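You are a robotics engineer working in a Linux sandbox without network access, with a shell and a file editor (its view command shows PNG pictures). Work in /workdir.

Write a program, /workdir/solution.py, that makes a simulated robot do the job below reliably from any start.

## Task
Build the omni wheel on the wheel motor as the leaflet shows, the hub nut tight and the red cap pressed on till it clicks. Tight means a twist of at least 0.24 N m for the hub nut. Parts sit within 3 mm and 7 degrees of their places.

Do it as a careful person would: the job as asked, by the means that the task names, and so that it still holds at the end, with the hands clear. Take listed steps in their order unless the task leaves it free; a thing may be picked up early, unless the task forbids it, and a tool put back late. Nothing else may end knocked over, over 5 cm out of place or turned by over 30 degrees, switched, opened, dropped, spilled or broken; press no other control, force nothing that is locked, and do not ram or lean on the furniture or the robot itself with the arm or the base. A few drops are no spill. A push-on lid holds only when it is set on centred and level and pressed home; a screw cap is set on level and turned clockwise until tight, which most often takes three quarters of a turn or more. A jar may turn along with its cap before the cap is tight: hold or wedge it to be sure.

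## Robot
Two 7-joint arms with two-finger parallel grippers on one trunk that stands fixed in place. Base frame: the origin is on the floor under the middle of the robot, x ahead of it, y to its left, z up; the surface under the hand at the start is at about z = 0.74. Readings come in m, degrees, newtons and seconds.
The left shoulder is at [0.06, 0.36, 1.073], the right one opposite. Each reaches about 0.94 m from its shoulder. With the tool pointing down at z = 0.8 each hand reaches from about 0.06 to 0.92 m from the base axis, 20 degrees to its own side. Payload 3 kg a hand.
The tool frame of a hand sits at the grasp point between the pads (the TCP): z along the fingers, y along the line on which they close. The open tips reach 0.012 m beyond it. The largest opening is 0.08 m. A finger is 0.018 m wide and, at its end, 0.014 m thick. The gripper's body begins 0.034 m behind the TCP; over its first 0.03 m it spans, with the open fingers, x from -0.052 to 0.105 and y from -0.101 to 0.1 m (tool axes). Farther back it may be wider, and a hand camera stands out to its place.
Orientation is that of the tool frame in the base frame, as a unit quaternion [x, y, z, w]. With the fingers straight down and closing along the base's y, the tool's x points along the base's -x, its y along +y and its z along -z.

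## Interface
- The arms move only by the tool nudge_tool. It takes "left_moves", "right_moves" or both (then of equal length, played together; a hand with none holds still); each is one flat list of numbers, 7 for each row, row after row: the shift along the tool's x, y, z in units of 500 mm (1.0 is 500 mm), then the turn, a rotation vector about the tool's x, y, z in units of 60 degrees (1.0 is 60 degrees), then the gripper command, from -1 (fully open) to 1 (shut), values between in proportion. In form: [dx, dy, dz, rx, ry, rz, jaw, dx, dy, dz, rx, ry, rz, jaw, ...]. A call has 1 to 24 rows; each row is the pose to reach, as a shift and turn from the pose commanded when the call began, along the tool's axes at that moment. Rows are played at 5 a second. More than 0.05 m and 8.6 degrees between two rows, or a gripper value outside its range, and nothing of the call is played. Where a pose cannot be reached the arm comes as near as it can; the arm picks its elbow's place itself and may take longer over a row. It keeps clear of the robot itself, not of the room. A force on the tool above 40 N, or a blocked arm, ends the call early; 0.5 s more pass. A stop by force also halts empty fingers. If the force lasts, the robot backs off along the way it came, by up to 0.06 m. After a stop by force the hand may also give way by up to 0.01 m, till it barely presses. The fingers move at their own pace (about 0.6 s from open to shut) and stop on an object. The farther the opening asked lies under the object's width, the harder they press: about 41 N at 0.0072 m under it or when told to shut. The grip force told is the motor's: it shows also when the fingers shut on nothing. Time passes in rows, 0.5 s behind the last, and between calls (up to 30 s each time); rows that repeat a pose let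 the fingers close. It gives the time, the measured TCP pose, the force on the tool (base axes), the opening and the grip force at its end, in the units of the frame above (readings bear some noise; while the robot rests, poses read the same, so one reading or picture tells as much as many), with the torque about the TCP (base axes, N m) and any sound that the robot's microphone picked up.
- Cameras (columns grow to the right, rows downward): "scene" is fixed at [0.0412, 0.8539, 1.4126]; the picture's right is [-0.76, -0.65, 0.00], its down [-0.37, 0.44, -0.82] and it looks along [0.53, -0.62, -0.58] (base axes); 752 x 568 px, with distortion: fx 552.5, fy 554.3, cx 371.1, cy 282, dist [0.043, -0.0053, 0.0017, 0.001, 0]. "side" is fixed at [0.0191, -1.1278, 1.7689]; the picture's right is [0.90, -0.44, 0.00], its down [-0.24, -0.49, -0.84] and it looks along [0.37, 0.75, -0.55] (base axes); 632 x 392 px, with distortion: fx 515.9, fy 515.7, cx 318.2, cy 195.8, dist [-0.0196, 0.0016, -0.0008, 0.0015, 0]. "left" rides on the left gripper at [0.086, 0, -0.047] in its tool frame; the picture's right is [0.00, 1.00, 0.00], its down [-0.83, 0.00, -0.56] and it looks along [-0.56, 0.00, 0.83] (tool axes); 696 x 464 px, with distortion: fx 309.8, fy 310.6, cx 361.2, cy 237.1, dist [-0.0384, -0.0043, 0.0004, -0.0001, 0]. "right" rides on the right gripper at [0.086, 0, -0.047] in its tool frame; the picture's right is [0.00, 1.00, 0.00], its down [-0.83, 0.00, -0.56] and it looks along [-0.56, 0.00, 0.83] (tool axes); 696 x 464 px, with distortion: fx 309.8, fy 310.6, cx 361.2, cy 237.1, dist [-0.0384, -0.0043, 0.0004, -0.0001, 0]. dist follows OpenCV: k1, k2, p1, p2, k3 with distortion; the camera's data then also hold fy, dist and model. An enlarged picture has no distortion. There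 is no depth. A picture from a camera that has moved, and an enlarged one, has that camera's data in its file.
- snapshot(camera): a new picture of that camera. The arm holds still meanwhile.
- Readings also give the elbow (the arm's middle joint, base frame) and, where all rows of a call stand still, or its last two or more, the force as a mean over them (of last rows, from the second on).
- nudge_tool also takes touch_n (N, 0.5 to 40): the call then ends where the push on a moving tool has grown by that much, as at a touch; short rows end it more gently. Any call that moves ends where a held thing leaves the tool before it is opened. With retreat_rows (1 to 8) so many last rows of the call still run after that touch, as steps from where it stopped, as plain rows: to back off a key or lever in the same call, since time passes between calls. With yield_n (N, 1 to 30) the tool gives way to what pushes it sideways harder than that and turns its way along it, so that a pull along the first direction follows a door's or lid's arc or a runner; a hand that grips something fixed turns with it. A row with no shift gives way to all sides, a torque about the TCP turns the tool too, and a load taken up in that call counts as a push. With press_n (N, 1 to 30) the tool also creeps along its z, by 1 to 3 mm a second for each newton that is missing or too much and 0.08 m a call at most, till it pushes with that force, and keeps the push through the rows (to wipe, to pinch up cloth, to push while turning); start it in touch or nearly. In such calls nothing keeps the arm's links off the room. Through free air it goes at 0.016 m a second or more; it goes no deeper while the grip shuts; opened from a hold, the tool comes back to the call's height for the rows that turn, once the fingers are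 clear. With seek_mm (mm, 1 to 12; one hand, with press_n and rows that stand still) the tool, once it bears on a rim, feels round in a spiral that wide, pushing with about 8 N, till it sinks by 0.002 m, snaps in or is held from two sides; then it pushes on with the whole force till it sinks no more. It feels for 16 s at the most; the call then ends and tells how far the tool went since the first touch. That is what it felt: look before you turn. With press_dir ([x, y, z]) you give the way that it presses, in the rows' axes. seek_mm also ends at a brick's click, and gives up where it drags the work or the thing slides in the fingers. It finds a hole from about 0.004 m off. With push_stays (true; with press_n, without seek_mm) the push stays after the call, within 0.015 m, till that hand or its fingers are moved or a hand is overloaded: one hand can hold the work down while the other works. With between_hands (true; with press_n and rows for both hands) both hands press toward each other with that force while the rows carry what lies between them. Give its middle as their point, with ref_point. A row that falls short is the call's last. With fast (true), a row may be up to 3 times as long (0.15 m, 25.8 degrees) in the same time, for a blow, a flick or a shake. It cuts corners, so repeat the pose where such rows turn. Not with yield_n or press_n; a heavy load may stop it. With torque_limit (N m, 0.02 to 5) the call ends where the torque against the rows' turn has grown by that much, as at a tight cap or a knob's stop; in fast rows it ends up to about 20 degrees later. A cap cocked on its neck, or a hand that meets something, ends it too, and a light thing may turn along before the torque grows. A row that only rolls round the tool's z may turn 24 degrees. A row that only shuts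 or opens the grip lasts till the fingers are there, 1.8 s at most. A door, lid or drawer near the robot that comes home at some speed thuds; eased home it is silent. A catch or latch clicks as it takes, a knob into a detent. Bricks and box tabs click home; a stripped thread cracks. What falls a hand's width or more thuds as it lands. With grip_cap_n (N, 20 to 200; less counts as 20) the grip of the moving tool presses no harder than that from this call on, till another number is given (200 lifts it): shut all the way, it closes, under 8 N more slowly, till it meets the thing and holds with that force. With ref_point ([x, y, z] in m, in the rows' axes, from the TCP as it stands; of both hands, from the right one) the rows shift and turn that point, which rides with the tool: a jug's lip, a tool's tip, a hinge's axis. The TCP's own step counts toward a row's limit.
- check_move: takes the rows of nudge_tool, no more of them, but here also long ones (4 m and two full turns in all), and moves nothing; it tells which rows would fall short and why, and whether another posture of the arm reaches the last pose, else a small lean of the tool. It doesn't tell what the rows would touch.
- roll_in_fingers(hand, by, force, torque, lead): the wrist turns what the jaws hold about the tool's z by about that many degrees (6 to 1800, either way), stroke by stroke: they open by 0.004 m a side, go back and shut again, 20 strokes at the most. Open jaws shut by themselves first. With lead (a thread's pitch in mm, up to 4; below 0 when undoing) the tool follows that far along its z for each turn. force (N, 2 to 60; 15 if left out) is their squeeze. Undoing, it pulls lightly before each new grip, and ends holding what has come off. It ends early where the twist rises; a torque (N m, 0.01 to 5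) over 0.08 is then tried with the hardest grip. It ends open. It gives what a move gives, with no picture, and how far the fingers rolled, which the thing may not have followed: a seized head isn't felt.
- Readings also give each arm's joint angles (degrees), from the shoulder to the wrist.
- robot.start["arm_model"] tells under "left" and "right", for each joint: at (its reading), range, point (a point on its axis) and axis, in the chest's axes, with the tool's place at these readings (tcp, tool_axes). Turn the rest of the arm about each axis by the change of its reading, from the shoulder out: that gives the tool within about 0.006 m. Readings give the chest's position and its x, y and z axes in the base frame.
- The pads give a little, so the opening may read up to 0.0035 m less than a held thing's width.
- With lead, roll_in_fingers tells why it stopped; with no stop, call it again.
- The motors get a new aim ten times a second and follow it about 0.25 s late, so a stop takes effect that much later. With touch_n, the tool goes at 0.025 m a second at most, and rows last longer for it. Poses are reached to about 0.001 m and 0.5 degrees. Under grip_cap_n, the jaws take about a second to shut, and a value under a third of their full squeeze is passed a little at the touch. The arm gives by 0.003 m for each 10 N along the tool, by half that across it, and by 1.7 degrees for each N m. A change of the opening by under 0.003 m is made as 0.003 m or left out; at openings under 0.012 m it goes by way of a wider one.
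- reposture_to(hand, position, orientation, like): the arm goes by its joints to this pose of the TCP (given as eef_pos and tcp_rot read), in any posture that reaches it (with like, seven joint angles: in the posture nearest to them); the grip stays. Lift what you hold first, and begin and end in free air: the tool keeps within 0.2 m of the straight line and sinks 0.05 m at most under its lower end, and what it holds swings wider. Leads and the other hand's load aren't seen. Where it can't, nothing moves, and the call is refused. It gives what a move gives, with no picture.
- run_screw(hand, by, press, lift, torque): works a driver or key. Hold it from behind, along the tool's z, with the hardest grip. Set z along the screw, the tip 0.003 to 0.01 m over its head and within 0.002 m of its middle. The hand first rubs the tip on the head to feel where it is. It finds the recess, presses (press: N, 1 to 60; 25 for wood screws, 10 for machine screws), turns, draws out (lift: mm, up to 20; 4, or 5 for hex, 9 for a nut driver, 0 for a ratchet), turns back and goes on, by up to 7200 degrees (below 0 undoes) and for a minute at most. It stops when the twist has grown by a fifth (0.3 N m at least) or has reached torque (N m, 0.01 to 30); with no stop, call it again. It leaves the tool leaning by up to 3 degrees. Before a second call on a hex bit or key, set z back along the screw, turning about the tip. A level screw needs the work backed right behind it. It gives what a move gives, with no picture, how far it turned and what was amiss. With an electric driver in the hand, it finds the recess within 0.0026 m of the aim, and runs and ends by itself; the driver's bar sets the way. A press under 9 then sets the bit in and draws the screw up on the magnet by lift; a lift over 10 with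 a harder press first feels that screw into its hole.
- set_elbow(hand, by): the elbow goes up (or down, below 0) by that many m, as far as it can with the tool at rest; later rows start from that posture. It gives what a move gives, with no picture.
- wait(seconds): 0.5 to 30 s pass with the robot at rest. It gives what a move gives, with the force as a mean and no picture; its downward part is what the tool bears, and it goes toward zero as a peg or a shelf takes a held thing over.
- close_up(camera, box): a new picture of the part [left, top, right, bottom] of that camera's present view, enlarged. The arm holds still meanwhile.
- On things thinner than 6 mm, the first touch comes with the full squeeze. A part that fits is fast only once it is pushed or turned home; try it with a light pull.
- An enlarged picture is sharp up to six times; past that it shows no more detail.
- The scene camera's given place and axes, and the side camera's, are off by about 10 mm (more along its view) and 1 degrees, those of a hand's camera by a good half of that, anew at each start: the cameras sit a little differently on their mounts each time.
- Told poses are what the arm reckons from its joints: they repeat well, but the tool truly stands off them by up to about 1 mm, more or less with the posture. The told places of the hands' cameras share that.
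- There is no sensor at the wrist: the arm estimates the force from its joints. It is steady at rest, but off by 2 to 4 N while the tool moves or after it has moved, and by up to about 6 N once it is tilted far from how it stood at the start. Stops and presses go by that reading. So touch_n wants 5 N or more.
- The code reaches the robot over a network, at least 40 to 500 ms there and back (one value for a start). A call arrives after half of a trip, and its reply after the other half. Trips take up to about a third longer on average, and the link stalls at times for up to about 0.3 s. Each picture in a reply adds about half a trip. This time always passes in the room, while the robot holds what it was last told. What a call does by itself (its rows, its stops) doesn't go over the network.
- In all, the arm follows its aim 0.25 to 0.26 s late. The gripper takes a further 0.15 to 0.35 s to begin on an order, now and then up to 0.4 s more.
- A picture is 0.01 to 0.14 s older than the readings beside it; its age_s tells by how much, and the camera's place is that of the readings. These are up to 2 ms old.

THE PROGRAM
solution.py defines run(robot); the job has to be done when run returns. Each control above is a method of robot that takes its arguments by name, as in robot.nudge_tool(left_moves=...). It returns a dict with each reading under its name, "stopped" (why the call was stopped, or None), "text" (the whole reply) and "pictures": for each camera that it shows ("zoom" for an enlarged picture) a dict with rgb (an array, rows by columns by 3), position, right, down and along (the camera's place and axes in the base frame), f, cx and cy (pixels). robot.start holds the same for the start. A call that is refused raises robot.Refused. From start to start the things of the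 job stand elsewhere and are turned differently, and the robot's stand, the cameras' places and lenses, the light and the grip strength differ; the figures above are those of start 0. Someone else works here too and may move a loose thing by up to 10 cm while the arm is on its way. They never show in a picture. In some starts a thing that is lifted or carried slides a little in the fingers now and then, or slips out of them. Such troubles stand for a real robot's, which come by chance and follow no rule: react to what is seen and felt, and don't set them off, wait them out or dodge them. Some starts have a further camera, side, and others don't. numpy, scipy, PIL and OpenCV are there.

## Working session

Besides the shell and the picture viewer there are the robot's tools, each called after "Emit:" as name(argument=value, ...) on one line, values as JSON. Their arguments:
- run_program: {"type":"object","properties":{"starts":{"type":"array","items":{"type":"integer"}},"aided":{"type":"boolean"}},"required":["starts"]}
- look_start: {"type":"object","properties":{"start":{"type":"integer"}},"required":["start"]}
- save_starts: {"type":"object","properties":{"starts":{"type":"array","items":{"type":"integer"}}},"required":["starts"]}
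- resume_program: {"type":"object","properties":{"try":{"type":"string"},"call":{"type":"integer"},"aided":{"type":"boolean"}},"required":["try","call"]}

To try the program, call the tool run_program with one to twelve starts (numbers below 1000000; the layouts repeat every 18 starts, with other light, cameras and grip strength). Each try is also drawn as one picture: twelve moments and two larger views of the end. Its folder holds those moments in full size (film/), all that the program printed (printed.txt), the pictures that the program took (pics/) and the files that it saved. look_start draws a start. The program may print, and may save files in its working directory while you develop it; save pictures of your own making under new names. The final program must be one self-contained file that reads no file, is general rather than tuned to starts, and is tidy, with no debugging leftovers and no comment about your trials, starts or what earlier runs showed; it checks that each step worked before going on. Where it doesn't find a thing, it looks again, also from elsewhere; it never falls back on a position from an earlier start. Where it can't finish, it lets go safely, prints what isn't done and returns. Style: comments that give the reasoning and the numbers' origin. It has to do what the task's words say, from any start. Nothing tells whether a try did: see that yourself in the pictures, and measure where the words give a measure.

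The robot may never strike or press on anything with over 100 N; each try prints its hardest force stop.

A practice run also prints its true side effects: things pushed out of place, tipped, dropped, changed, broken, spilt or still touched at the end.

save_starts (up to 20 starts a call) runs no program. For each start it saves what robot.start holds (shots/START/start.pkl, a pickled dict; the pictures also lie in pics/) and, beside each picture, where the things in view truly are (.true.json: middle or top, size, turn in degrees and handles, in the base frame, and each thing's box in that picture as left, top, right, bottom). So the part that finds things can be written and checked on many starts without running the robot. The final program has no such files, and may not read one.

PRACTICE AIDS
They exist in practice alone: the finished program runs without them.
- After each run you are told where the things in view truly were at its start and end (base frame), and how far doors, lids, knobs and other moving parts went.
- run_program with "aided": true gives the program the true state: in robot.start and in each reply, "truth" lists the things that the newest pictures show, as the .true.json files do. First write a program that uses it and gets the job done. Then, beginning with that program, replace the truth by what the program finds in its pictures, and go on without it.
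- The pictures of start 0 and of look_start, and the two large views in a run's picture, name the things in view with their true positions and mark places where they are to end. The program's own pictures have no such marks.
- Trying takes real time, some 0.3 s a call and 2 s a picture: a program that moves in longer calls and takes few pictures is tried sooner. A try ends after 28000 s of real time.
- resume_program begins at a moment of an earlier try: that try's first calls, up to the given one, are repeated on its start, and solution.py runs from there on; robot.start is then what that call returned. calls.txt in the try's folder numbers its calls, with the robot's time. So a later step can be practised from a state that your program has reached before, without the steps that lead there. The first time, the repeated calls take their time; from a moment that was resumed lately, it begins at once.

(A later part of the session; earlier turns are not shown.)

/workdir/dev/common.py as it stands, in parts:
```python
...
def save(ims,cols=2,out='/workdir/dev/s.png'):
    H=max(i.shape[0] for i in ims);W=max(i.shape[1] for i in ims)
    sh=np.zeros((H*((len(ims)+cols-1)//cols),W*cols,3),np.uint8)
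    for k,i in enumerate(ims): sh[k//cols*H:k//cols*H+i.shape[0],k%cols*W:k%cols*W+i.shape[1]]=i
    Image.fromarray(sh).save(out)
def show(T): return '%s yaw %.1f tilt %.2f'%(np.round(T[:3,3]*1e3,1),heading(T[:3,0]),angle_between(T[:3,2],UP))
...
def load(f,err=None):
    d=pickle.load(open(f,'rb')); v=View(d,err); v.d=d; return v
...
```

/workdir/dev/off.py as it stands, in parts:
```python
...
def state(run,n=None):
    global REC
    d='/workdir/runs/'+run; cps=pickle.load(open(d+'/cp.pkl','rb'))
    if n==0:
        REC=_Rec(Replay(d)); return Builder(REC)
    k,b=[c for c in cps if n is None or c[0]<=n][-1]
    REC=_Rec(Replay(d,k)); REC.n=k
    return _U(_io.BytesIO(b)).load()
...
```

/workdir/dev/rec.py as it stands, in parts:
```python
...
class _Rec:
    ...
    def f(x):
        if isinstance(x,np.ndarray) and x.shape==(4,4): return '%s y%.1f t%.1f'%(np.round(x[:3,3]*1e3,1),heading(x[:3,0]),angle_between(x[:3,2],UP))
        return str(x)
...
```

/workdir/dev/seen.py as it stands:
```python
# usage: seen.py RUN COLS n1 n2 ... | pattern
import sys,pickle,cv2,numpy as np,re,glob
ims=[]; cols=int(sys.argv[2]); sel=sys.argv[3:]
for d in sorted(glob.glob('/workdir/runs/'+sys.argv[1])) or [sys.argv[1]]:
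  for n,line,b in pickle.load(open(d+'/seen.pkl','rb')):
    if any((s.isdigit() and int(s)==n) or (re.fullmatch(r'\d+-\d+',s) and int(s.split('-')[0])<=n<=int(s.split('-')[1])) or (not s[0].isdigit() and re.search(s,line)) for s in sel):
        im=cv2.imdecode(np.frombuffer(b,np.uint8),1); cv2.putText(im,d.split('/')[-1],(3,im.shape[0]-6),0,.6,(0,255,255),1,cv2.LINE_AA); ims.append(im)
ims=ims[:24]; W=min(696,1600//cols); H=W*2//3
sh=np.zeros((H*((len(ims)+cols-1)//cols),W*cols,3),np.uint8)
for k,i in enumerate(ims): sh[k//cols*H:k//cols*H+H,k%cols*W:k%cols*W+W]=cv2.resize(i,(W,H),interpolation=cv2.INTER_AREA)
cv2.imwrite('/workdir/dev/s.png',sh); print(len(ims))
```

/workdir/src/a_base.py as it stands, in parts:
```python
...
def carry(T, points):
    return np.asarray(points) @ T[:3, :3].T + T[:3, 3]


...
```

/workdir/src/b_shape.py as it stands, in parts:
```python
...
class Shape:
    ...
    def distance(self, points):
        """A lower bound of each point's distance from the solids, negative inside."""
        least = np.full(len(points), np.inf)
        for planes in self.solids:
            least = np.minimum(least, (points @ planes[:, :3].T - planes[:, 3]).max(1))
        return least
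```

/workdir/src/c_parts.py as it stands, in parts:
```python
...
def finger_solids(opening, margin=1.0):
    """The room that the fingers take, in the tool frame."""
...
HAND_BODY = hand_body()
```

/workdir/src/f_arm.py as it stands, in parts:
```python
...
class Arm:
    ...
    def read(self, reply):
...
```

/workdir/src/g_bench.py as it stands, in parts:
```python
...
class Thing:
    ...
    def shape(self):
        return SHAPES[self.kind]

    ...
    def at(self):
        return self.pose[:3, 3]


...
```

View /workdir/dev/s.png

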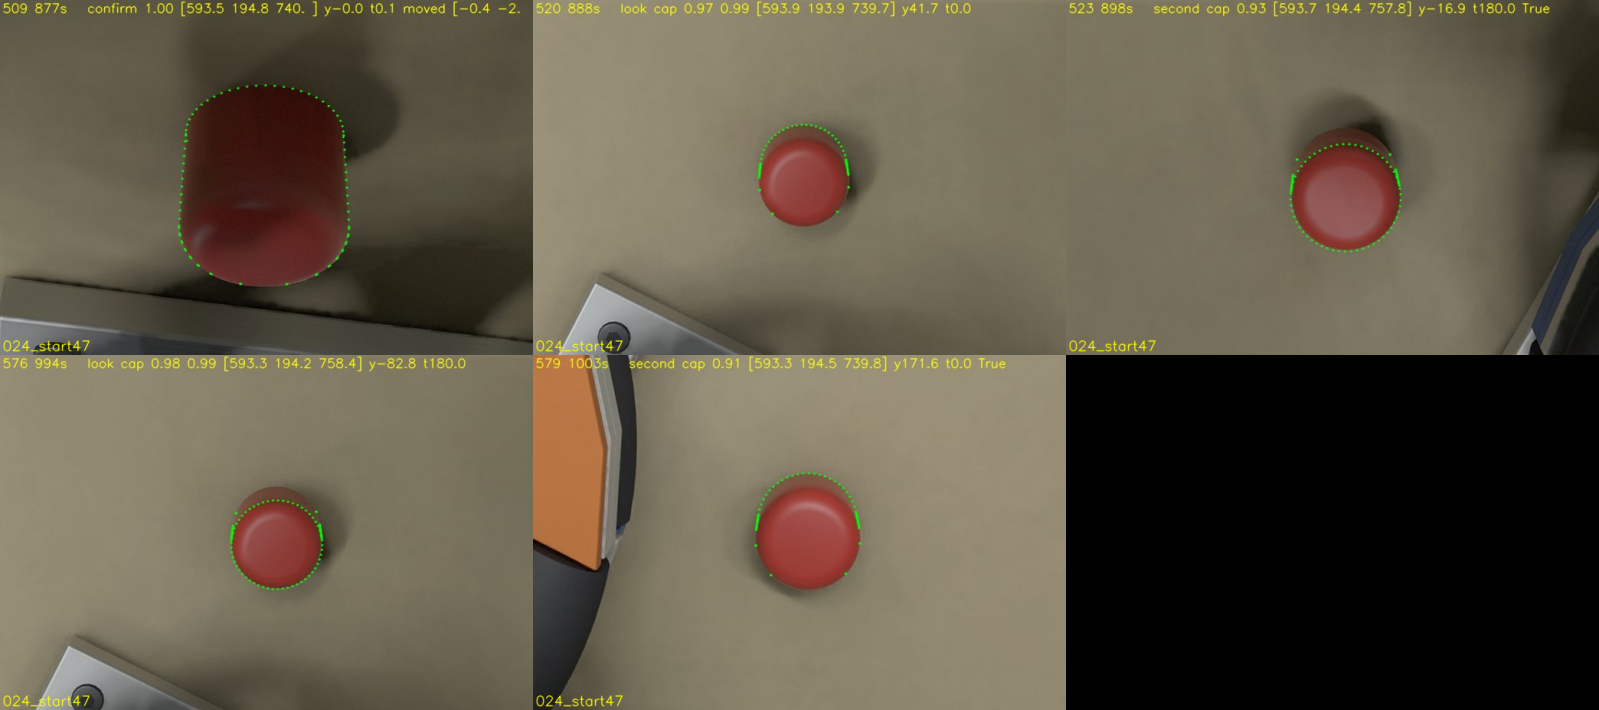

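```bash
cd /workdir && cat src/c_parts.py
```

```text
# --------------------------------------------------------------------------
# The kit and the hand. Sizes in mm, triangulated from enlarged pictures.
# A thing's origin is the middle of its underside, z up; rollers and dowels
# have theirs in the centre, z along the axis. x runs through the dowel holes.
# --------------------------------------------------------------------------

FLANGE_TOP = 52.0
THREAD_START = 107.3
SHAFT_TOP = 138.0
DOWEL_RADIUS_ON_HUB = 19.0
DOWEL_HALF = 28.0
ROLLER_CIRCLE = 62.0    # from the shaft to a roller's axis
ROLLER_RADIUS = 11.0
PLATE_HEIGHT = {"blue plate": 12.0, "white plate": 22.0, "orange plate": 14.0}
FIRST_SPOKE = {"blue plate": 0, "white plate": 30, "orange plate": 30}  # of the top star, degrees from x
RING_HEIGHT = {"spacer": 10.0, "nut": 14.0, "cap": 19.0}
RING_WIDTH = {"spacer": 28.0, "nut": 34.0, "cap": 22.0}


def motor_shape():
    shape = Shape(2.5).box(-54.8, 54.8, -54.8, 54.8, 0, 8, edges_at=(0, 8))
    for x in (-44, 44):
        for y in (-44, 44):
            shape.ring(4, 8.6, x, y)
    shape.lathe([(31.8, 8), (31.8, 34)]).ring(31.8, 8)
    shape.lathe([(27.9, 37.8), (27.9, FLANGE_TOP)]).ring(27.9, 37.8).ring(27.9, FLANGE_TOP)
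    for side in (-1, 1):
        shape.ring(4.2, FLANGE_TOP, side * DOWEL_RADIUS_ON_HUB)
    shape.lathe([(6, FLANGE_TOP), (6, THREAD_START)]).ring(6, THREAD_START)
    return shape.lathe([(4.9, THREAD_START + 1), (4.9, SHAFT_TOP - 1)]).ring(3.8, SHAFT_TOP)


def lettering_shape():
    """Top and foot of the words on the motor's base, on either side, which are just a dowel's size."""
    shape = Shape()
    for y in (-46.5, -41, 41, 46.5):
        shape.line((-34, y, 8), (34, y, 8))
    return shape


def add_star(shape, first, z0, z1, notched):
    """Six spokes: a 9 mm neck, then a head whose sides run along the 38 mm gap for a roller."""
    def by_gap(out, side):
        return tuple(carry(turn("z", 30), [out, -side, 0])[:2])

    def mirrored(corners):
        return [(x, -y) for x, y in corners]

    root, knee, corner, tip = (28.65, 4.47), by_gap(42.2, 19.2), by_gap(69.4, 19.2), (72.05, 0)
    notch = [by_gap(59.2, 19.2), by_gap(59.2, 24.9), by_gap(65, 24.9), by_gap(65, 19.2)] if notched else []
    for k in range(6):
        frame = turn("z", first + 60 * k)
        for corners, z in (([root, knee, corner, tip], z0), ([root, knee, *notch, corner, tip], z1)):
            shape.outline(corners, [z], frame).outline(mirrored(corners), [z], frame)
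        shape.box(25, 50, -4.47, 4.47, z0, z1, frame=frame)
        shape.solid([*mirrored([knee, corner]), tip, corner, knee], z0, z1, frame)


def plate_shape(name):
    top = PLATE_HEIGHT[name]
    shape = Shape().lathe([(29, 0), (29, top)]).ring(29, 0).ring(29, top)
    for z in (0, top):
        shape.ring(6.4, z).ring(4.5, z, DOWEL_RADIUS_ON_HUB).ring(4.5, z, -DOWEL_RADIUS_ON_HUB)
    if name != "orange plate":  # a thick star with notches for the rollers' pins
        add_star(shape, FIRST_SPOKE[name], top - 11.8, top - 0.1, True)
    if name != "blue plate":    # a thin star that closes the notches of the plate below
        add_star(shape, 0 if name == "white plate" else 30, 0, 4, False)
    return shape


def roller_shape():
    shape = Shape(1.2).lathe([(ROLLER_RADIUS - 2.3 * t * t, 18 * t) for t in np.linspace(-1, 1, 7)])
    shape.lathe([(2, -23.7), (2, -18)]).lathe([(2, 18), (2, 23.7)])
    return shape.ring(8.7, -18).ring(8.7, 18).ring(1.7, -23.9).ring(1.7, 23.9)


def dowel_shape():
    shape = Shape(1.2).lathe([(4, 1.2 - DOWEL_HALF), (4, DOWEL_HALF - 1.2)])
    for end in (-1, 1):
        shape.ring(4, end * (DOWEL_HALF - 1.2)).ring(2.9, end * DOWEL_HALF)
    return shape


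def spacer_shape():
    return Shape(1.2).lathe([(14, 0), (14, 10)]).ring(14, 0.6).ring(14, 9.4).ring(6.4, 9.8).ring(6.4, 0.2)


def nut_shape():
    """A knurled disc on a collar."""
    shape = Shape(1.2).lathe([(9.7, 0), (9.7, 5)]).lathe([(17, 5), (17, 14)])
    return shape.ring(9.7, 0).ring(17, 5).ring(17, 14).ring(5.35, 14).ring(5.35, 0)


def cap_shape():
    shoulder = np.radians(np.arange(0, 81, 8))
    return Shape(1.2).lathe([(11, 0), *zip(7 + 4 * np.cos(shoulder), 15 + 4 * np.sin(shoulder))]).ring(11, 0.2)


def wheel_shape():
    """The room that the finished wheel takes, in the motor's frame."""
    return Shape(3).ring(73, 52).ring(73, 68).ring(73, 88).ring(64, 94).ring(29, 100).lathe([(29, 52), (29, 100)])


def rack_shape():
    shape = Shape(4).box(-66, 66, -129.6, 129.6, 0, 4.8, edges_at=(0, 4.8))
    for x in (-56.2, -11.8, 11.8, 56.2):
        shape.box(x - 3, x + 3, -129.6, 129.6, 4.8, 20.5, edges_at=(4.8, 20.5))
    return shape


def block_shape():
    return Shape().box(-42, 42, -20, 20, 0, 19.6, edges_at=(0, 4.2, 19.6)).ring(4.8, 19.6, -22).ring(4.8, 19.6, 22)


def leaflet_shape():
    """An A3 sheet at 60 degrees, with the wedge under it; the origin is at its foot, x behind."""
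    slope = shift(z=4 * MM) @ turn("y", -60)
    shape = Shape(6).outline([(300, 210), (0, 210), (0, -210), (300, -210)], [0], slope)
    shape.cloud = carry(slope, np.mgrid[0:311:10, -210:211:10, 0:1].reshape(3, -1).T * MM)
    return shape.solid([(-2, 0), (165, 0), (155, 272)], -210, 210, turn("x", 90))


SHAPES = {"motor": motor_shape(), "rack": rack_shape(), "block": block_shape(), "leaflet": leaflet_shape(),
          "roller": roller_shape(), "dowel": dowel_shape(), "cap": cap_shape(),
          "spacer": spacer_shape(), "nut": nut_shape(), "wheel": wheel_shape(), "lettering": lettering_shape(),
          **{name: plate_shape(name) for name in PLATE_HEIGHT}}
LYING = turn("y", 90)  # lays a roller along x
CONTENTS = {"rack": ("roller", [shift(x * MM, (k - 2.5) * 42 * MM, 19.3 * MM) @ LYING
                                for k in range(6) for x in (-34, 34)]),
            "block": ("dowel", [shift(x * MM, 0, (4 + DOWEL_HALF) * MM) for x in (-22, 22)])}
HOLDERS = {part: holder for holder, (part, _) in CONTENTS.items()}

# The hand camera's told pose in the tool frame.
CAMERA_MOUNT = shift(0.0858, 0, -0.0467) @ turn("y", -34.24) @ turn("z", 90)
FINGERTIP = 12.2 * MM  # beyond the TCP


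def both_fingers(finger, opening):
    mirror = np.diag([1.0, -1, 1, 1])
    return Shape().add(finger, shift(y=opening / 2)).add(finger, mirror @ shift(y=opening / 2))


def finger_edges(opening):
    """The edges of the fingers that the hand's own camera sees; y counts outward from a pad's face."""
    finger = Shape(0.8).line((7.9, 1, 10.3), (7.9, 13, 10.3)).line((-7.3, 1, -6.4), (-7.3, 7, -6.4))
    for y in (9.5, 14.3):
        finger.line((9.1, y, -4.9), (9.1, y, 8.1))
    finger.line((9.1, 15.5, -6.1), (10.8, 26.3, -24.9)).line((9.1, 8.4, -6.1), (10.8, 18, -24.9))
    return both_fingers(finger.line((-8.3, 8.3, -6.4), (-10, 18, -24.9)), opening)


def finger_solids(opening, margin=1.0):
    """The room that the fingers take, in the tool frame."""
    across = pose(np.array([[0, 0, 1], [1, 0, 0], [0, 1, 0]]))  # polygons in (y, z), drawn out along x
    finger = Shape().box(-8.8 - margin, 8.8 + margin, -margin / 2, 14.5 + margin, -6 - margin, 12.2 + margin / 2)
    finger.solid([(8 - margin, -5), (18 - margin, -25), (18 - margin, -40), (26.5 + margin, -40),
                  (26.5 + margin, -24), (15.5 + margin, -5)], -10 - margin, 10 + margin, across)
    return both_fingers(finger, opening)


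def hand_body():
    """Palm, plug box, camera, its stalk and the wrist, in the tool frame."""
    side = turn("x", 90)  # polygons in (x, z), drawn out along y
    shape = Shape().solid([(-30, -100), (30, -100), (22, -50), (18, -34), (-18, -34), (-22, -50)], -104, 104, side)
    shape.box(-52, -20, -45, 45, -94, -54).box(66, 105, -18, 18, -75, -34)
    shape.solid([(22, -105), (34, -120), (95, -65), (80, -50)], -10, 10, side)
    return shape.lathe([(50, -260), (50, -100)])


HAND_BODY = hand_body()
```

```bash
cd /workdir && python3 - <<'E'
import pickle
L=pickle.load(open('/workdir/runs/024_start47/log.pkl','rb'))
for k in list(range(507,516))+list(range(582,590)):
    n,kw,r=L[k]
    if 'left_eef_pos' in r: print(k,n,{a:b for a,b in kw.items() if 'moves' not in a},len(kw.get('left_moves',[]))//7,r['clock'],r['left_eef_pos'],r['left_contact_force'],r['left_moment'],(r['stopped'] or '')[:30], r['left_joint angles'])
E
awk '$1>=579 && $1<=590' runs/024_start47/notes.txt | cut -c1-150; grep -H "FOUND cap" runs/*/notes.txt | cut -c1-120 | head -20; grep -H "met something" runs/*/notes.txt | cut -c1-140 | tail -30
```

```text
507 nudge_tool {} 10 875.7 [0.5937, 0.1972, 0.7969] [-1.1, 1.9, 0.1] [0.05, 0.03, -0.08]  [-10.9, 30.9, 25.5, 129.8, 14.6, 14.4, -78.5]
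508 wait {'seconds': 0.5} 0 876.9 [0.5934, 0.1973, 0.7969] [-1.0, 2.7, 0.3] [0.01, 0.04, -0.03]  [-10.8, 30.9, 25.5, 129.8, 14.6, 14.4, -78.5]
510 nudge_tool {'touch_n': 7} 3 878.5 [0.593, 0.1967, 0.7835] [-0.7, 0.8, 1.0] [0.08, 0.03, 0.16]  [-9.9, 32.8, 24.7, 129.5, 14.2, 12.2, -78.1]
511 nudge_tool {'touch_n': 7} 3 879.8 [0.5938, 0.1953, 0.7707] [-2.8, 2.3, 4.2] [-0.07, -0.12, -0.06]  [-9.8, 35.0, 24.5, 128.5, 13.7, 11.8, -78.6]
512 nudge_tool {'touch_n': 7} 3 880.9 [0.5941, 0.195, 0.7707] [-1.6, 2.0, 0.4] [-0.06, -0.12, 0.03] stopped in row 2 (left hand):  [-10.0, 35.1, 24.6, 128.4, 13.6, 11.8, -78.6]
513 wait {'seconds': 0.5} 0 882.1 [0.5941, 0.1952, 0.7707] [-1.6, 2.3, -0.3] [-0.06, -0.11, 0.03]  [-9.9, 35.0, 24.5, 128.4, 13.6, 11.8, -78.6]
514 nudge_tool {} 2 883.1 [0.5941, 0.1952, 0.7707] [-1.4, 2.3, -0.2] [-0.06, -0.1, 0.04]  [-9.9, 35.0, 24.5, 128.4, 13.6, 11.8, -78.6]
515 nudge_tool {} 3 884.3 [0.5933, 0.1952, 0.8098] [-1.7, 1.6, -1.1] [-0.01, 0.02, -0.16]  [-11.3, 29.0, 26.2, 130.2, 14.3, 15.9, -77.5]
582 nudge_tool {} 10 1009.1 [0.5954, 0.1967, 0.7981] [-1.6, 1.4, -0.5] [-0.16, 0.01, 0.1]  [-11.1, 44.8, 18.0, 101.2, 30.1, 69.7, 37.5]
583 wait {'seconds': 0.5} 0 1010.2 [0.5951, 0.1967, 0.7982] [-0.9, 1.1, -0.4] [-0.11, 0.1, -0.02]  [-11.1, 44.8, 18.0, 101.2, 30.1, 69.8, 37.5]
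585 nudge_tool {'touch_n': 7} 3 1011.8 [0.595, 0.1965, 0.7832] [-1.4, 1.5, 0.3] [-0.12, 0.12, 0.15]  [-10.8, 46.7, 17.8, 100.5, 29.9, 68.8, 36.9]
586 nudge_tool {'touch_n': 7} 3 1013.1 [0.5953, 0.1965, 0.7704] [-1.0, 1.7, 0.3] [0.0, 0.16, 0.16]  [-10.5, 48.4, 17.5, 99.7, 29.8, 68.1, 36.4]
587 nudge_tool {'touch_n': 7} 2 1014.2 [0.595, 0.196, 0.7585] [-0.4, 0.5, 0.2] [0.06, 0.14, -0.17]  [-10.4, 49.7, 17.4, 99.3, 30.0, 67.1, 36.1]
588 nudge_tool {'grip_cap_n': 40} 2 1015.7 [0.5949, 0.1959, 0.7585] [-0.5, 0.5, 0.3] [0.05, 0.15, -0.17]  [-10.4, 49.7, 17.4, 99.3, 30.0, 67.1, 36.1]
589 nudge_tool {} 4 1017.1 [0.5953, 0.1962, 0.7886] [-1.2, 1.9, -2.9] [-0.23, 0.21, -0.01]  [-10.9, 45.9, 17.8, 101.0, 30.4, 68.9, 37.2]
579 1003s   second cap 0.91 [593.3 194.5 739.8] y171.6 t0.0 True
579 1003s FOUND cap [593.3 194.5 739.8] y171.6 t0.0 None
580 1003s plan cap left cost 2.50 of 176 52/51 30/51
584 1010s   confirm 1.00 [593.5 194.4 739.9] y171.6 t0.0 moved [ 0.2 -0.1  0.1]
588 1016s   grip 20.9 36.1 [-0.  -0.3  0.1] [-0.5  0.5  0.3]
runs/017_start4/notes.txt:539 976s FOUND cap [665.2  40.2 884.8] y63.0 t179.9 None
runs/018_start13/notes.txt:567 986s FOUND cap [564.3 130.2 822.9] y-130.4 t164.3 None
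runs/018_start15/notes.txt:752 1261s FOUND cap [614.8  89.1 867.8] y89.9 t0.1 motor
runs/024_start47/notes.txt:523 898s FOUND cap [593.7 194.4 757.8] y-16.9 t180.0 None
runs/024_start47/notes.txt:537 925s FOUND cap [593.9 194.2 758.3] y-91.4 t180.0 None
runs/024_start47/notes.txt:551 951s FOUND cap [593.6 194.5 758.1] y-93.7 t180.0 None
runs/024_start47/notes.txt:565 977s FOUND cap [593.5 194.5 757.9] y-107.6 t180.0 None
runs/024_start47/notes.txt:579 1003s FOUND cap [593.3 194.5 739.8] y171.6 t0.0 None
runs/024_start47/notes.txt:512 881s TROUBLE the fingers met something on their way down to the cap
```

```bash
cd /workdir && cat src/d_fit.py
```

```text
# --------------------------------------------------------------------------
# Fitting shapes to pictures
# --------------------------------------------------------------------------

class View:
    """An undistorted picture with its camera's pose (x right, y down, z along)."""

    def __init__(self, picture):
        self.f, self.centre = picture["f"], np.array([picture["cx"], picture["cy"]])
        self.rgb = np.ascontiguousarray(picture["rgb"])
        self.size = np.array(self.rgb.shape[1::-1])
        if picture.get("dist") is not None:
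            ideal = np.array([[self.f, 0, self.centre[0]], [0, self.f, self.centre[1]], [0, 0, 1]])
            lens = ideal.copy()
            lens[1, 1] = picture.get("fy", self.f)
            maps = cv2.initUndistortRectifyMap(lens, np.array(picture["dist"], float), None, ideal,
                                               tuple(self.size.tolist()), cv2.CV_32FC1)
            self.rgb = cv2.remap(self.rgb, *maps, cv2.INTER_CUBIC, borderMode=cv2.BORDER_REPLICATE)
        axes = Rotation.from_matrix(np.c_[picture["right"], picture["down"], picture["along"]])
        self.camera = pose(axes.as_matrix(), picture["position"])
        self.blinds = []  # (shape, pose) of what is known to stand in the way
        self.tone = None  # if set, 0..1 for each pixel: how well its colour suits what is sought
        self.heeded = np.ones(self.rgb.shape[:2], np.float32)  # 0 where edges don't count
        self._slopes = None

    @property
    def eye(self):
        return self.camera[:3, 3]

    def project(self, points):
        local = (np.asarray(points) - self.eye) @ self.camera[:3, :3]
        depth = np.maximum(local[..., 2], 1e-3)
        return self.f * local[..., :2] / depth[..., None] + self.centre, depth

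    def inside(self, pixels, margin=4):
        return ((pixels > margin) & (pixels < self.size - 1 - margin)).all(-1)

    def sees(self, points, blinds=()):
        seen = self.inside(self.project(points)[0])
        for shape, T in [*self.blinds, *blinds]:
            back = inv(T)
            seen[seen] = ~shape.hides(carry(back, points[seen]), carry(back, self.eye))
        return seen

    def look_up(self, image, points):
        u, v = np.moveaxis(np.rint(self.project(points)[0]).clip(0, self.size - 1).astype(int), -1, 0)
        return image[v, u]

    def tone_at(self, points):
        return self.look_up(self.tone, points)

    def slopes(self):
        """Gradients (x, y) of brightness and two hues, in units of the picture's own grain.

        Dividing by the light round about makes an edge in a shadow count like one in full light."""
        if self._slopes is None:
            fine = cv2.GaussianBlur(self.rgb.astype(np.float32), (0, 0), 1.0)
            light = cv2.GaussianBlur(fine, (0, 0), 10) + 25
            mix = np.float32([[0.33, 0.34, 0.33], [0.5, 0, -0.5], [-0.25, 0.5, -0.25]])
            gx, gy = (cv2.transform(cv2.Sobel(fine, cv2.CV_32F, *d, scale=0.125) / light, mix)
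                      for d in ((1, 0), (0, 1)))
            grain = 1.5 * np.median(np.abs(gx[::3, ::3]), axis=(0, 1)) + 0.0012
            self._slopes = gx / grain, gy / grain
        return self._slopes


def sample(image, pixels):
    """Bilinear look-up of a two-dimensional array of pixel positions."""
    return cv2.remap(image, np.asarray(pixels, np.float32), None, cv2.INTER_LINEAR)


def visible_edges(shape, T, view, blinds=()):
    """The shape's edge samples that the view can see: points, pixels, normals, pixels a metre."""
    points, tangents = shape.edges_from(carry(inv(T), view.eye))
    points, tangents = carry(T, points), tangents @ T[:3, :3].T
    seen = view.sees(points, [*blinds, (shape, T)])
    points, tangents = points[seen], tangents[seen]
    pixels, depth = view.project(points)
    along = unit(view.project(points + 1e-4 * tangents)[0] - pixels)
    return points, pixels, np.c_[-along[:, 1], along[:, 0]], view.f / depth


def match_edges(view, pixels, normals, reach):
    """For each sample the offset of the best picture edge along its normal, and a weight 0..1."""
    span = int(min(2 * reach.max(), 60)) + 2
    offsets = np.arange(-span, span + 1.0)
    along = np.c_[normals[:, 1], -normals[:, 0]]
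    line = pixels[:, None] + offsets[:, None] * normals[:, None]
    gx, gy = (sum(sample(g, line + side * along[:, None]) for side in (-2, 0, 2)) / 3
              for g in view.slopes())
    nx, ny = normals[:, 0, None, None], normals[:, 1, None, None]
    across = np.linalg.norm(gx * nx + gy * ny, axis=2)
    skew = np.linalg.norm(gy * nx - gx * ny, axis=2)[:, 1:-1]
    before, here, after = across[:, :-2], across[:, 1:-1], across[:, 2:]
    # An edge is a peak of 2.5 grains or more that runs the model's way within about 27 degrees.
    peak = (here >= before) & (here > after) & (here > 2.5) & (here > 2 * skew)
    peak &= sample(view.heeded, line)[:, 1:-1] > 0.5
    merit = peak * np.sqrt(here) * np.exp(-0.5 * (offsets[1:-1] / reach[:, None]) ** 2)
    best = np.arange(len(pixels)), merit.argmax(1)
    before, here, after = before[best], here[best], after[best]
    fine = 0.5 * (after - before) / np.maximum(2 * here - before - after, 1e-6)
    return (offsets[1:-1][best[1]] + np.clip(fine, -0.5, 0.5),
            (merit[best] > 0.1) * np.minimum(here / 8, 1))


def edge_equations(shape, T, view, blinds, reach):
    """One round of matching: points, d(offset)/d(point), offsets (px), weights, pixels a metre."""
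    points, pixels, normals, scale = visible_edges(shape, T, view, blinds)
    if not len(points):
        return points, points, scale, scale, scale
    offset, weight = match_edges(view, pixels, normals, np.maximum(reach * scale, 1.2))
    lean = ((pixels - view.centre) * normals).sum(1) / view.f
    return points, (np.c_[normals, -lean] * scale[:, None]) @ view.camera[:3, :3].T, offset, weight, scale


def robust_solve(rows, offset, weight, width, so_far):
    """The step that explains the offsets, outliers beyond `width` fading out (Cauchy).

    The unknowns are scaled so that `so_far` plus the step is expected within one.
    Neighbouring samples share their errors, so each counts a quarter."""
    step = np.zeros(rows.shape[1])
    for _ in range(6):
        w = 0.25 * weight / (width ** 2 + (offset - rows @ step) ** 2)
        step = np.linalg.solve((rows.T * w) @ rows + np.eye(len(step)), (rows.T * w) @ offset - so_far)
    return step


def leeway(shifts, turns, axes=None):
    """How far a pose may be off: mm along and degrees about the given axes."""
    spread = np.diag(np.r_[np.multiply(shifts, MM), np.radians(turns)])
    return spread if axes is None else np.kron(np.eye(2), axes[:3, :3]) @ spread


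def edge_support(shape, T, views, blinds=(), within=0.35 * MM):
    """The share of the shape's visible edges that the pictures bear out."""
    hits = []
    for view in views:
        _, _, offset, weight, scale = edge_equations(shape, T, view, blinds, within)
        hits.append((weight > 0) & (np.abs(offset) < np.maximum(within * scale, 1.0)))
    hits = np.concatenate(hits)
    return hits.sum() / max(len(hits), 20)


def fit(shape, T, views, spread, blinds=(), reach=2 * MM):
    """The pose near T whose edges lie on the pictures', and its edge support."""
    total = np.zeros(6)
    for size in np.geomspace(reach, 0.3 * MM, 6):
        points, pull, offset, weight, scale = map(np.concatenate, zip(
            *(edge_equations(shape, T, view, blinds, size) for view in views)))
        if len(points) < 8:
            return T, 0.0
        rows = np.c_[pull, np.cross(points - T[:3, 3], pull)] @ spread
        step = robust_solve(rows, offset, weight, np.maximum(0.5 * size * scale, 0.5), total)
        total += step
        T = nudged(T, spread @ step)
    return T, edge_support(shape, T, views, blinds)


def edge_maps(view, blur):
    """For eight directions, how much of an edge lies within about `blur` pixels of each pixel."""
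    gx, gy = view.slopes()
    xx, xy, yy = (gx * gx).sum(2), (gx * gy).sum(2), (gy * gy).sum(2)
    strength = np.clip((np.sqrt(xx + yy) - 3) / 8, 0, 1) * view.heeded
    direction = np.arctan2(2 * xy, xx - yy)
    maps = []
    for k in range(8):
        agree = np.clip((np.cos(direction - k * np.pi / 4) - 0.6) / 0.3, 0, 1)
        grown = cv2.dilate(np.float32(strength * agree), np.ones((2 * int(blur / 2) + 1,) * 2, np.uint8))
        maps.append(cv2.GaussianBlur(grown, (0, 0), max(blur / 2, 0.5)))
    return np.array(maps)


def sweep(shape, guesses, shifts, grid, views, blinds=(), possible=True):
    """For every guess and every shift that is possible with it, a merit by the edges near it.

    `grid` is the spacing of the shifts."""
    merits = np.zeros((len(guesses), len(shifts)))
    for view in views:
        edges = edge_maps(view, 0.7 * grid * view.f / view.project(guesses[0][:3, 3])[1].clip(0.04))
        for merit, T, tried in zip(merits, guesses, np.broadcast_to(possible, merits.shape)):
            if not tried.any():
                continue
            points, _, normals, _ = visible_edges(shape, T, view, blinds)
            thin = slice(None, None, max(len(points) // 250 + 1, int(grid / MM / shape.spacing)))
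            kind = np.rint(np.arctan2(normals[thin, 1], normals[thin, 0]) * 8 / np.pi).astype(int) % 8
            pixels = view.project(points[thin] + shifts[tried, None])[0]
            u, v = np.moveaxis(np.rint(pixels).clip(0, view.size - 1).astype(int), 2, 0)
            share = (edges[kind, v, u] * view.inside(pixels)).sum(1) / (len(kind) + 10)
            if view.tone is not None:
                share *= view.tone_at(carry(T, shape.core) + shifts[tried, None]).mean(1) ** 2
            merit[tried] += share
    return merits


def disc_of_shifts(radius, grid, axes=np.eye(3)[:2]):
    line = np.arange(-int(radius / grid), int(radius / grid) + 1) * grid
    flat = np.stack(np.meshgrid(line, line), -1).reshape(-1, 2)
    return flat[np.linalg.norm(flat, axis=1) <= radius + 1e-9] @ axes


def search(shape, guesses, shifts, grid, views, spread, blinds=(), keep=3, possible=True):
    """Sweep, then fit the best few; the winner's pose and edge support."""
    merits, fits = sweep(shape, guesses, shifts, grid, views, blinds, possible), []
    while len(fits) < keep and merits.max() > 0:
        guess, best = np.unravel_index(merits.argmax(), merits.shape)
        fits.append(fit(shape, shift(*shifts[best]) @ guesses[guess], views, spread, blinds, grid))
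        merits[guess, np.linalg.norm(shifts - shifts[best], axis=1) < 2.5 * grid] = 0
    return max(fits, key=lambda found: found[1], default=(guesses[0], 0.0))


def other_edges(things, view):
    """1 for the pixels with edges that the known things don't account for and that are sharper than shadows."""
    gx, gy = view.slopes()
    direction = np.arctan2(2 * (gx * gy).sum(2), (gx * gx - gy * gy).sum(2))
    known = np.zeros((8, *direction.shape), np.uint8)
    for shape, T in things:
        _, pixels, normals, scale = visible_edges(shape, T, view, things)
        for pixel, (nx, ny), per_mm in zip(pixels, normals, scale * MM):
            ends = np.rint(pixel + np.outer([-0.5, 0.5], [ny, -nx]) * shape.spacing * per_mm).astype(int).tolist()
            cv2.line(known[round(np.arctan2(ny, nx) * 8 / np.pi) % 8], *map(tuple, ends), 1, int(2 * per_mm + 3))
    left = ~np.any([known[k] & (np.cos(direction - k * np.pi / 4) > 0.65) for k in range(8)], axis=0)
    strength = np.sqrt((gx * gx + gy * gy).sum(2))
    return np.float32(left & (strength > cv2.GaussianBlur(strength, (0, 0), 4)))
```

```bash
cd /workdir && cat dev/off.py dev/common.py | head -60; cat src/b_shape.py | sed -n 1,132p
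```

```text
# offline: state(run, call) gives the builder at a checkpoint with a replaying robot
exec(open('/workdir/dev/common.py').read())
exec(open('/workdir/dev/rec.py').read())
ECHO=True
class Diverged(BaseException): pass
class Replay:
    class Refused(Exception): pass
    def __init__(s,d,n=0):
        s.log=load_run(d); s.n=n; s.start=s.full(s.log[0][2])
    def full(s,r): return {**r,'pictures':{c:with_rgb(p) for c,p in r['pictures'].items() if os.path.exists(p['file'] or '')}}
    def __getattr__(s,name):
        def call(**kw):
            if name=='check_move':
                if s.n+1<len(s.log) and s.log[s.n+1][0]==name: s.n+=1; REC.n=s.n; return s.log[s.n][2]
                REC.n=s.n; return dict(text='every row is in reach',pictures={})
            s.n+=1
            while s.n<len(s.log) and s.log[s.n][0]=='check_move': s.n+=1
            REC.n=s.n
            if s.n>=len(s.log) or s.log[s.n][0]!=name: raise Diverged('%d wanted %s'%(s.n,name))
            r=s.log[s.n][2]
            if isinstance(r,str): raise s.Refused(r)
            return s.full(r)
        return call
def state(run,n=None):
    global REC
    d='/workdir/runs/'+run; cps=pickle.load(open(d+'/cp.pkl','rb'))
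    if n==0:
        REC=_Rec(Replay(d)); return Builder(REC)
    k,b=[c for c in cps if n is None or c[0]<=n][-1]
    REC=_Rec(Replay(d,k)); REC.n=k
    return _U(_io.BytesIO(b)).load()
def seen(pat='',cols=3):
    import re
    ims=[cv2.imdecode(np.frombuffer(b,np.uint8),1)[...,::-1] for n,l,b in _SEEN if re.search(pat,l)][:24]; W=min(696,1600//cols)
    save([cv2.resize(i,(W,W*2//3),interpolation=cv2.INTER_AREA) for i in ims],cols)
def view_at(run,n,b):
    log=load_run('/workdir/runs/'+run); side=log[n][1]['camera']; arm=[a for a in b.bench.arms if a.side==side][0]
    k=max(i for i in range(n) if isinstance(log[i][2],dict) and side+'_eef_pos' in log[i][2]); arm.read(log[k][2])
    v=View(with_rgb(list(log[n][2]['pictures'].values())[0])); v.tool=pose((v.camera@inv(CAMERA_MOUNT))[:3,:3],arm.tool[:3,3]); v.camera=v.tool@arm.mount
    v.blinds=[(finger_solids(arm.opening),v.tool)]; return v
import sys,pickle,glob,os,time,json
for f in sorted(glob.glob('/workdir/src/*.py')):
    exec(compile(open(f).read(),f,'exec'))
from PIL import Image
np.set_printoptions(suppress=True,linewidth=170,precision=4)
def draw(view,items,blinds=(),scale=1,col=((0,255,0),(255,255,0),(0,255,255),(255,0,255))):
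    im=cv2.resize(view.rgb,None,fx=scale,fy=scale,interpolation=cv2.INTER_CUBIC)
    im=np.ascontiguousarray((255*(im/255.)**0.7).astype(np.uint8))
    for k,(sh,T) in enumerate(items):
        pts,px,n,sc=visible_edges(sh,T,view,list(blinds)+[it for j,it in enumerate(items) if j!=k])
        for p in (px+0.5)*scale-0.5: cv2.circle(im,tuple(np.rint(p*16).astype(int).tolist()),12,col[k%len(col)],-1,cv2.LINE_AA,4)
    return im
def save(ims,cols=2,out='/workdir/dev/s.png'):
    H=max(i.shape[0] for i in ims);W=max(i.shape[1] for i in ims)
    sh=np.zeros((H*((len(ims)+cols-1)//cols),W*cols,3),np.uint8)
    for k,i in enumerate(ims): sh[k//cols*H:k//cols*H+i.shape[0],k%cols*W:k%cols*W+i.shape[1]]=i
    Image.fromarray(sh).save(out)
def show(T): return '%s yaw %.1f tilt %.2f'%(np.round(T[:3,3]*1e3,1),heading(T[:3,0]),angle_between(T[:3,2],UP))
def param_fit(make,P,items,spread,free=None,sizes=(2,1.5,1,0.7,0.5,0.4,0.3,0.3),sig=2.0):
    """items: list of [view,T,blinds]; common pose correction + per view correction."""


# --------------------------------------------------------------------------
# Shapes: the edges that a thing shows and the convex solids that hide them
# --------------------------------------------------------------------------

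class Shape:
    """Built in millimetres, kept in metres. `spacing` is the gap between edge samples."""

    def __init__(self, spacing=2.0):
        self.spacing = spacing
        self.points = np.zeros((0, 3))
        self.tangents = np.zeros((0, 3))
        self.cones = []   # (frame, heights, radii, slope): their outline depends on the eye
        self.solids = []  # rows (normal, offset); inside where normal . p < offset in every row
        self.corners = np.zeros((0, 3))  # of the solids

    def _edge(self, points, tangents, frame):
        frame = np.eye(4) if frame is None else frame
        self.points = np.r_[self.points, carry(frame, points * MM)]
        self.tangents = np.r_[self.tangents, unit(tangents) @ frame[:3, :3].T]

    def _fractions(self, length, least=2):
        n = max(least, int(length / self.spacing + 0.37))
        return (np.arange(n) + 0.5) / n

    def line(self, a, b, frame=None):
        a, b = np.array(a, float), np.array(b, float)
        t = self._fractions(np.linalg.norm(b - a))[:, None]
        self._edge(a + t * (b - a), np.tile(b - a, (len(t), 1)), frame)
        return self

    def ring(self, radius, z, x=0.0, y=0.0, frame=None):
        a = 2 * np.pi * self._fractions(2 * np.pi * radius, 16)
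        self._edge(np.c_[x + radius * np.cos(a), y + radius * np.sin(a), np.full(len(a), z)],
                   np.c_[-np.sin(a), np.cos(a), np.zeros(len(a))], frame)
        return self

    def solid(self, corners, z0, z1, frame=None):
        """A prism over an anticlockwise convex polygon, without edges."""
        frame = np.eye(4) if frame is None else frame
        corners = np.array(corners, float) * MM
        along = unit(np.roll(corners, -1, 0) - corners)
        normals = np.r_[np.c_[along[:, 1], -along[:, 0], np.zeros(len(along))], [UP, -UP]]
        offsets = np.r_[(normals[:-2, :2] * corners).sum(1), z1 * MM, -z0 * MM]
        normals = normals @ frame[:3, :3].T
        self.solids.append(np.c_[normals, offsets + normals @ frame[:3, 3]])
        for z in (z0, z1):
            self.corners = np.r_[self.corners, carry(frame, np.c_[corners, np.full(len(corners), z * MM)])]
        return self

    def outline(self, corners, heights, frame=None):
        """An open polygon's edges at each of the heights."""
        for z in heights:
            for a, b in zip(corners, corners[1:]):
                self.line((*a, z), (*b, z), frame)
        return self

    def box(self, x0, x1, y0, y1, z0, z1, edges_at=(), frame=None):
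        corners = [(x0, y0), (x1, y0), (x1, y1), (x0, y1)]
        return self.solid(corners, z0, z1, frame).outline(corners + corners[:1], edges_at, frame)

    def lathe(self, profile, frame=None):
        """A round body from (radius, z) pairs with rising z."""
        a = np.arange(16) * np.pi / 8
        for (r0, z0), (r1, z1) in zip(profile, profile[1:]):
            t = self._fractions(z1 - z0)
            self.cones.append((np.eye(4) if frame is None else frame, (z0 + t * (z1 - z0)) * MM,
                               (r0 + t * (r1 - r0)) * MM, (r1 - r0) / (z1 - z0)))
            self.solid(min(r0, r1) * np.c_[np.cos(a), np.sin(a)], z0, z1, frame)
        return self

    def add(self, other, frame, edges=True):
        if edges:
            self._edge(other.points / MM, other.tangents, frame)
            self.cones += [(frame @ own, *rest) for own, *rest in other.cones]
        for planes in other.solids:
            normals = planes[:, :3] @ frame[:3, :3].T
            self.solids.append(np.c_[normals, planes[:, 3] + normals @ frame[:3, 3]])
        self.corners = np.r_[self.corners, carry(frame, other.corners)]
        return self

    @cached_property
    def cloud(self):
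        """Points all over the shape, no two in one 3 mm cell, to keep a hand clear of."""
        a = np.arange(12) * np.pi / 6
        rounds = [carry(frame, np.c_[np.outer(r, np.cos(a)).ravel(), np.outer(r, np.sin(a)).ravel(), np.repeat(z, 12)])
                  for frame, z, r, _ in self.cones]
        points = np.concatenate([self.corners, self.points, *rounds])
        return points[np.unique(np.rint(points / (3 * MM)), axis=0, return_index=True)[1]]

    @cached_property
    def core(self):
        """Some twenty points well within the outline."""
        return (self.cloud[::len(self.cloud) // 20] + self.cloud.mean(0)) / 2

    def edges_from(self, eye):
        """Sharp edges and the outlines of round bodies, for an eye in the shape's own frame."""
        points, tangents = [self.points], [self.tangents]
        for frame, z, r, slope in self.cones:
            e = carry(inv(frame), eye)
            graze = (r[0] + slope * (e[2] - z[0])) / max(np.hypot(e[0], e[1]), 1e-9)
            if abs(graze) < 0.95:
                for a in np.arctan2(e[1], e[0]) + np.arccos(graze) * np.array([1, -1]):
                    along = frame[:3, :3] @ unit(np.array([slope * np.cos(a), slope * np.sin(a), 1]))
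                    points.append(carry(frame, np.c_[r * np.cos(a), r * np.sin(a), z]))
                    tangents.append(np.tile(along, (len(z), 1)))
        return np.concatenate(points), np.concatenate(tangents)

    def hides(self, points, eye):
        """Which points lie behind a solid. Solids shrink by 0.1 mm so as not to hide their own edges."""
        hidden = np.zeros(len(points), bool)
        passing = np.linalg.norm(np.cross(eye, unit(points - eye)), axis=1)
        if passing.min(initial=np.inf) > np.linalg.norm(self.corners, axis=1).max(initial=0):
            return hidden
        for planes in self.solids:
            out_point = points @ planes[:, :3].T - planes[:, 3] + 0.1 * MM
            out_eye = planes[:, :3] @ eye - planes[:, 3] + 0.1 * MM
            rows = np.flatnonzero(~hidden & ~((out_point > 0) & (out_eye > 0)).any(1))
            out_point = out_point[rows]
            crossing = out_point / (out_point - out_eye + 1e-15)
            enter = np.where(out_point > 0, crossing, 0).max(1)
            leave = np.where(out_eye > 0, crossing, 1).min(1)
            hidden[rows] = enter < leave
        return hidden

    def distance(self, points):
        """A lower bound of each point's distance from the solids, negative inside."""
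        least = np.full(len(points), np.inf)
        for planes in self.solids:
            least = np.minimum(least, (points @ planes[:, :3].T - planes[:, 3]).max(1))
        return least
```

```bash
cd /workdir && python3 - <<'E'
exec(open('dev/off.py').read())
b=state('024_start47',512); bench=b.bench; arm=bench.arms[0]
print(show(arm.tool), arm.tool[:3,:3])
for t in bench.things:
    P=carry(inv(arm.tool),carry(t.pose,t.shape.cloud))
    d=HAND_BODY.distance(P); f=finger_solids(arm.opening,0).distance(P)
    if min(d.min(),f.min())<0.035: print(t.kind,t.at.round(3),'body',round(d.min()*1e3,1),(P[d.argmin()]*1e3).round(1),'finger',round(f.min()*1e3,1),(P[f.argmin()]*1e3).round(1))
print(arm.opening, np.degrees(arm.joints.low),np.degrees(arm.joints.high))
E
python3 dev/seen.py '017_start4' 3 530-539; cp dev/s.png dev/s1.png; python3 dev/seen.py '018_start13' 3 560-567; python3 -c "
from PIL import Image
a=Image.open('/workdir/dev/s1.png');b=Image.open('/workdir/dev/s.png');c=Image.new('RGB',(max(a.width,b.width),a.height+b.height));c.paste(a,(0,0));c.paste(b,(0,a.height));c.save('/workdir/dev/s.png')"
```

```text
[594.1 195.  770.7] yaw 104.9 tilt 161.80 [[-0.2443  0.9665  0.0789]
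 [ 0.918   0.2568 -0.3022]
 [-0.3124 -0.0014 -0.95  ]]
motor [0.615 0.091 0.74 ] body 54.3 [-106.3   -4.8   -1.7] finger 22.1 [-30.2 -45.1  34.3]
blue plate [0.615 0.091 0.792] body 26.6 [-39.3  -5.7  -9.5] finger 30.2 [-39.3  -5.7  -9.5]
roller [0.584 0.144 0.801] body 26.2 [-41.   -7.6 -17.9] finger 30.6 [-40.6  -7.4 -14.5]
roller [0.646 0.144 0.8  ] body 32.8 [-56.7  26.9 -21.2] finger 40.0 [-50.   30.2 -11.4]
white plate [0.615 0.091 0.804] body 12.5 [-49.8  -7.  -41.5] finger 33.0 [-43.   -5.8 -20.7]
roller [0.615 0.153 0.823] body 8.1 [-58.1   4.6 -45.9] finger 37.4 [-47.4  -5.9 -35.4]
roller [0.561 0.121 0.823] body 12.0 [-64.  -40.4 -42. ] finger 47.3 [-57.3 -43.7 -32.2]
roller [0.669 0.122 0.823] body 27.6 [-79.6  47.3 -26.4] finger 69.6 [-79.6  47.3 -26.4]
orange plate [0.615 0.091 0.826] body 8.7 [-51.1  -6.9 -45.3] finger 39.8 [-49.8  -6.8 -41.5]
0.0357 [-164.  -99. -164.    6. -164.  -33. -209.] [164.  99. 164. 174. 164. 179. 119.]
2
5
```

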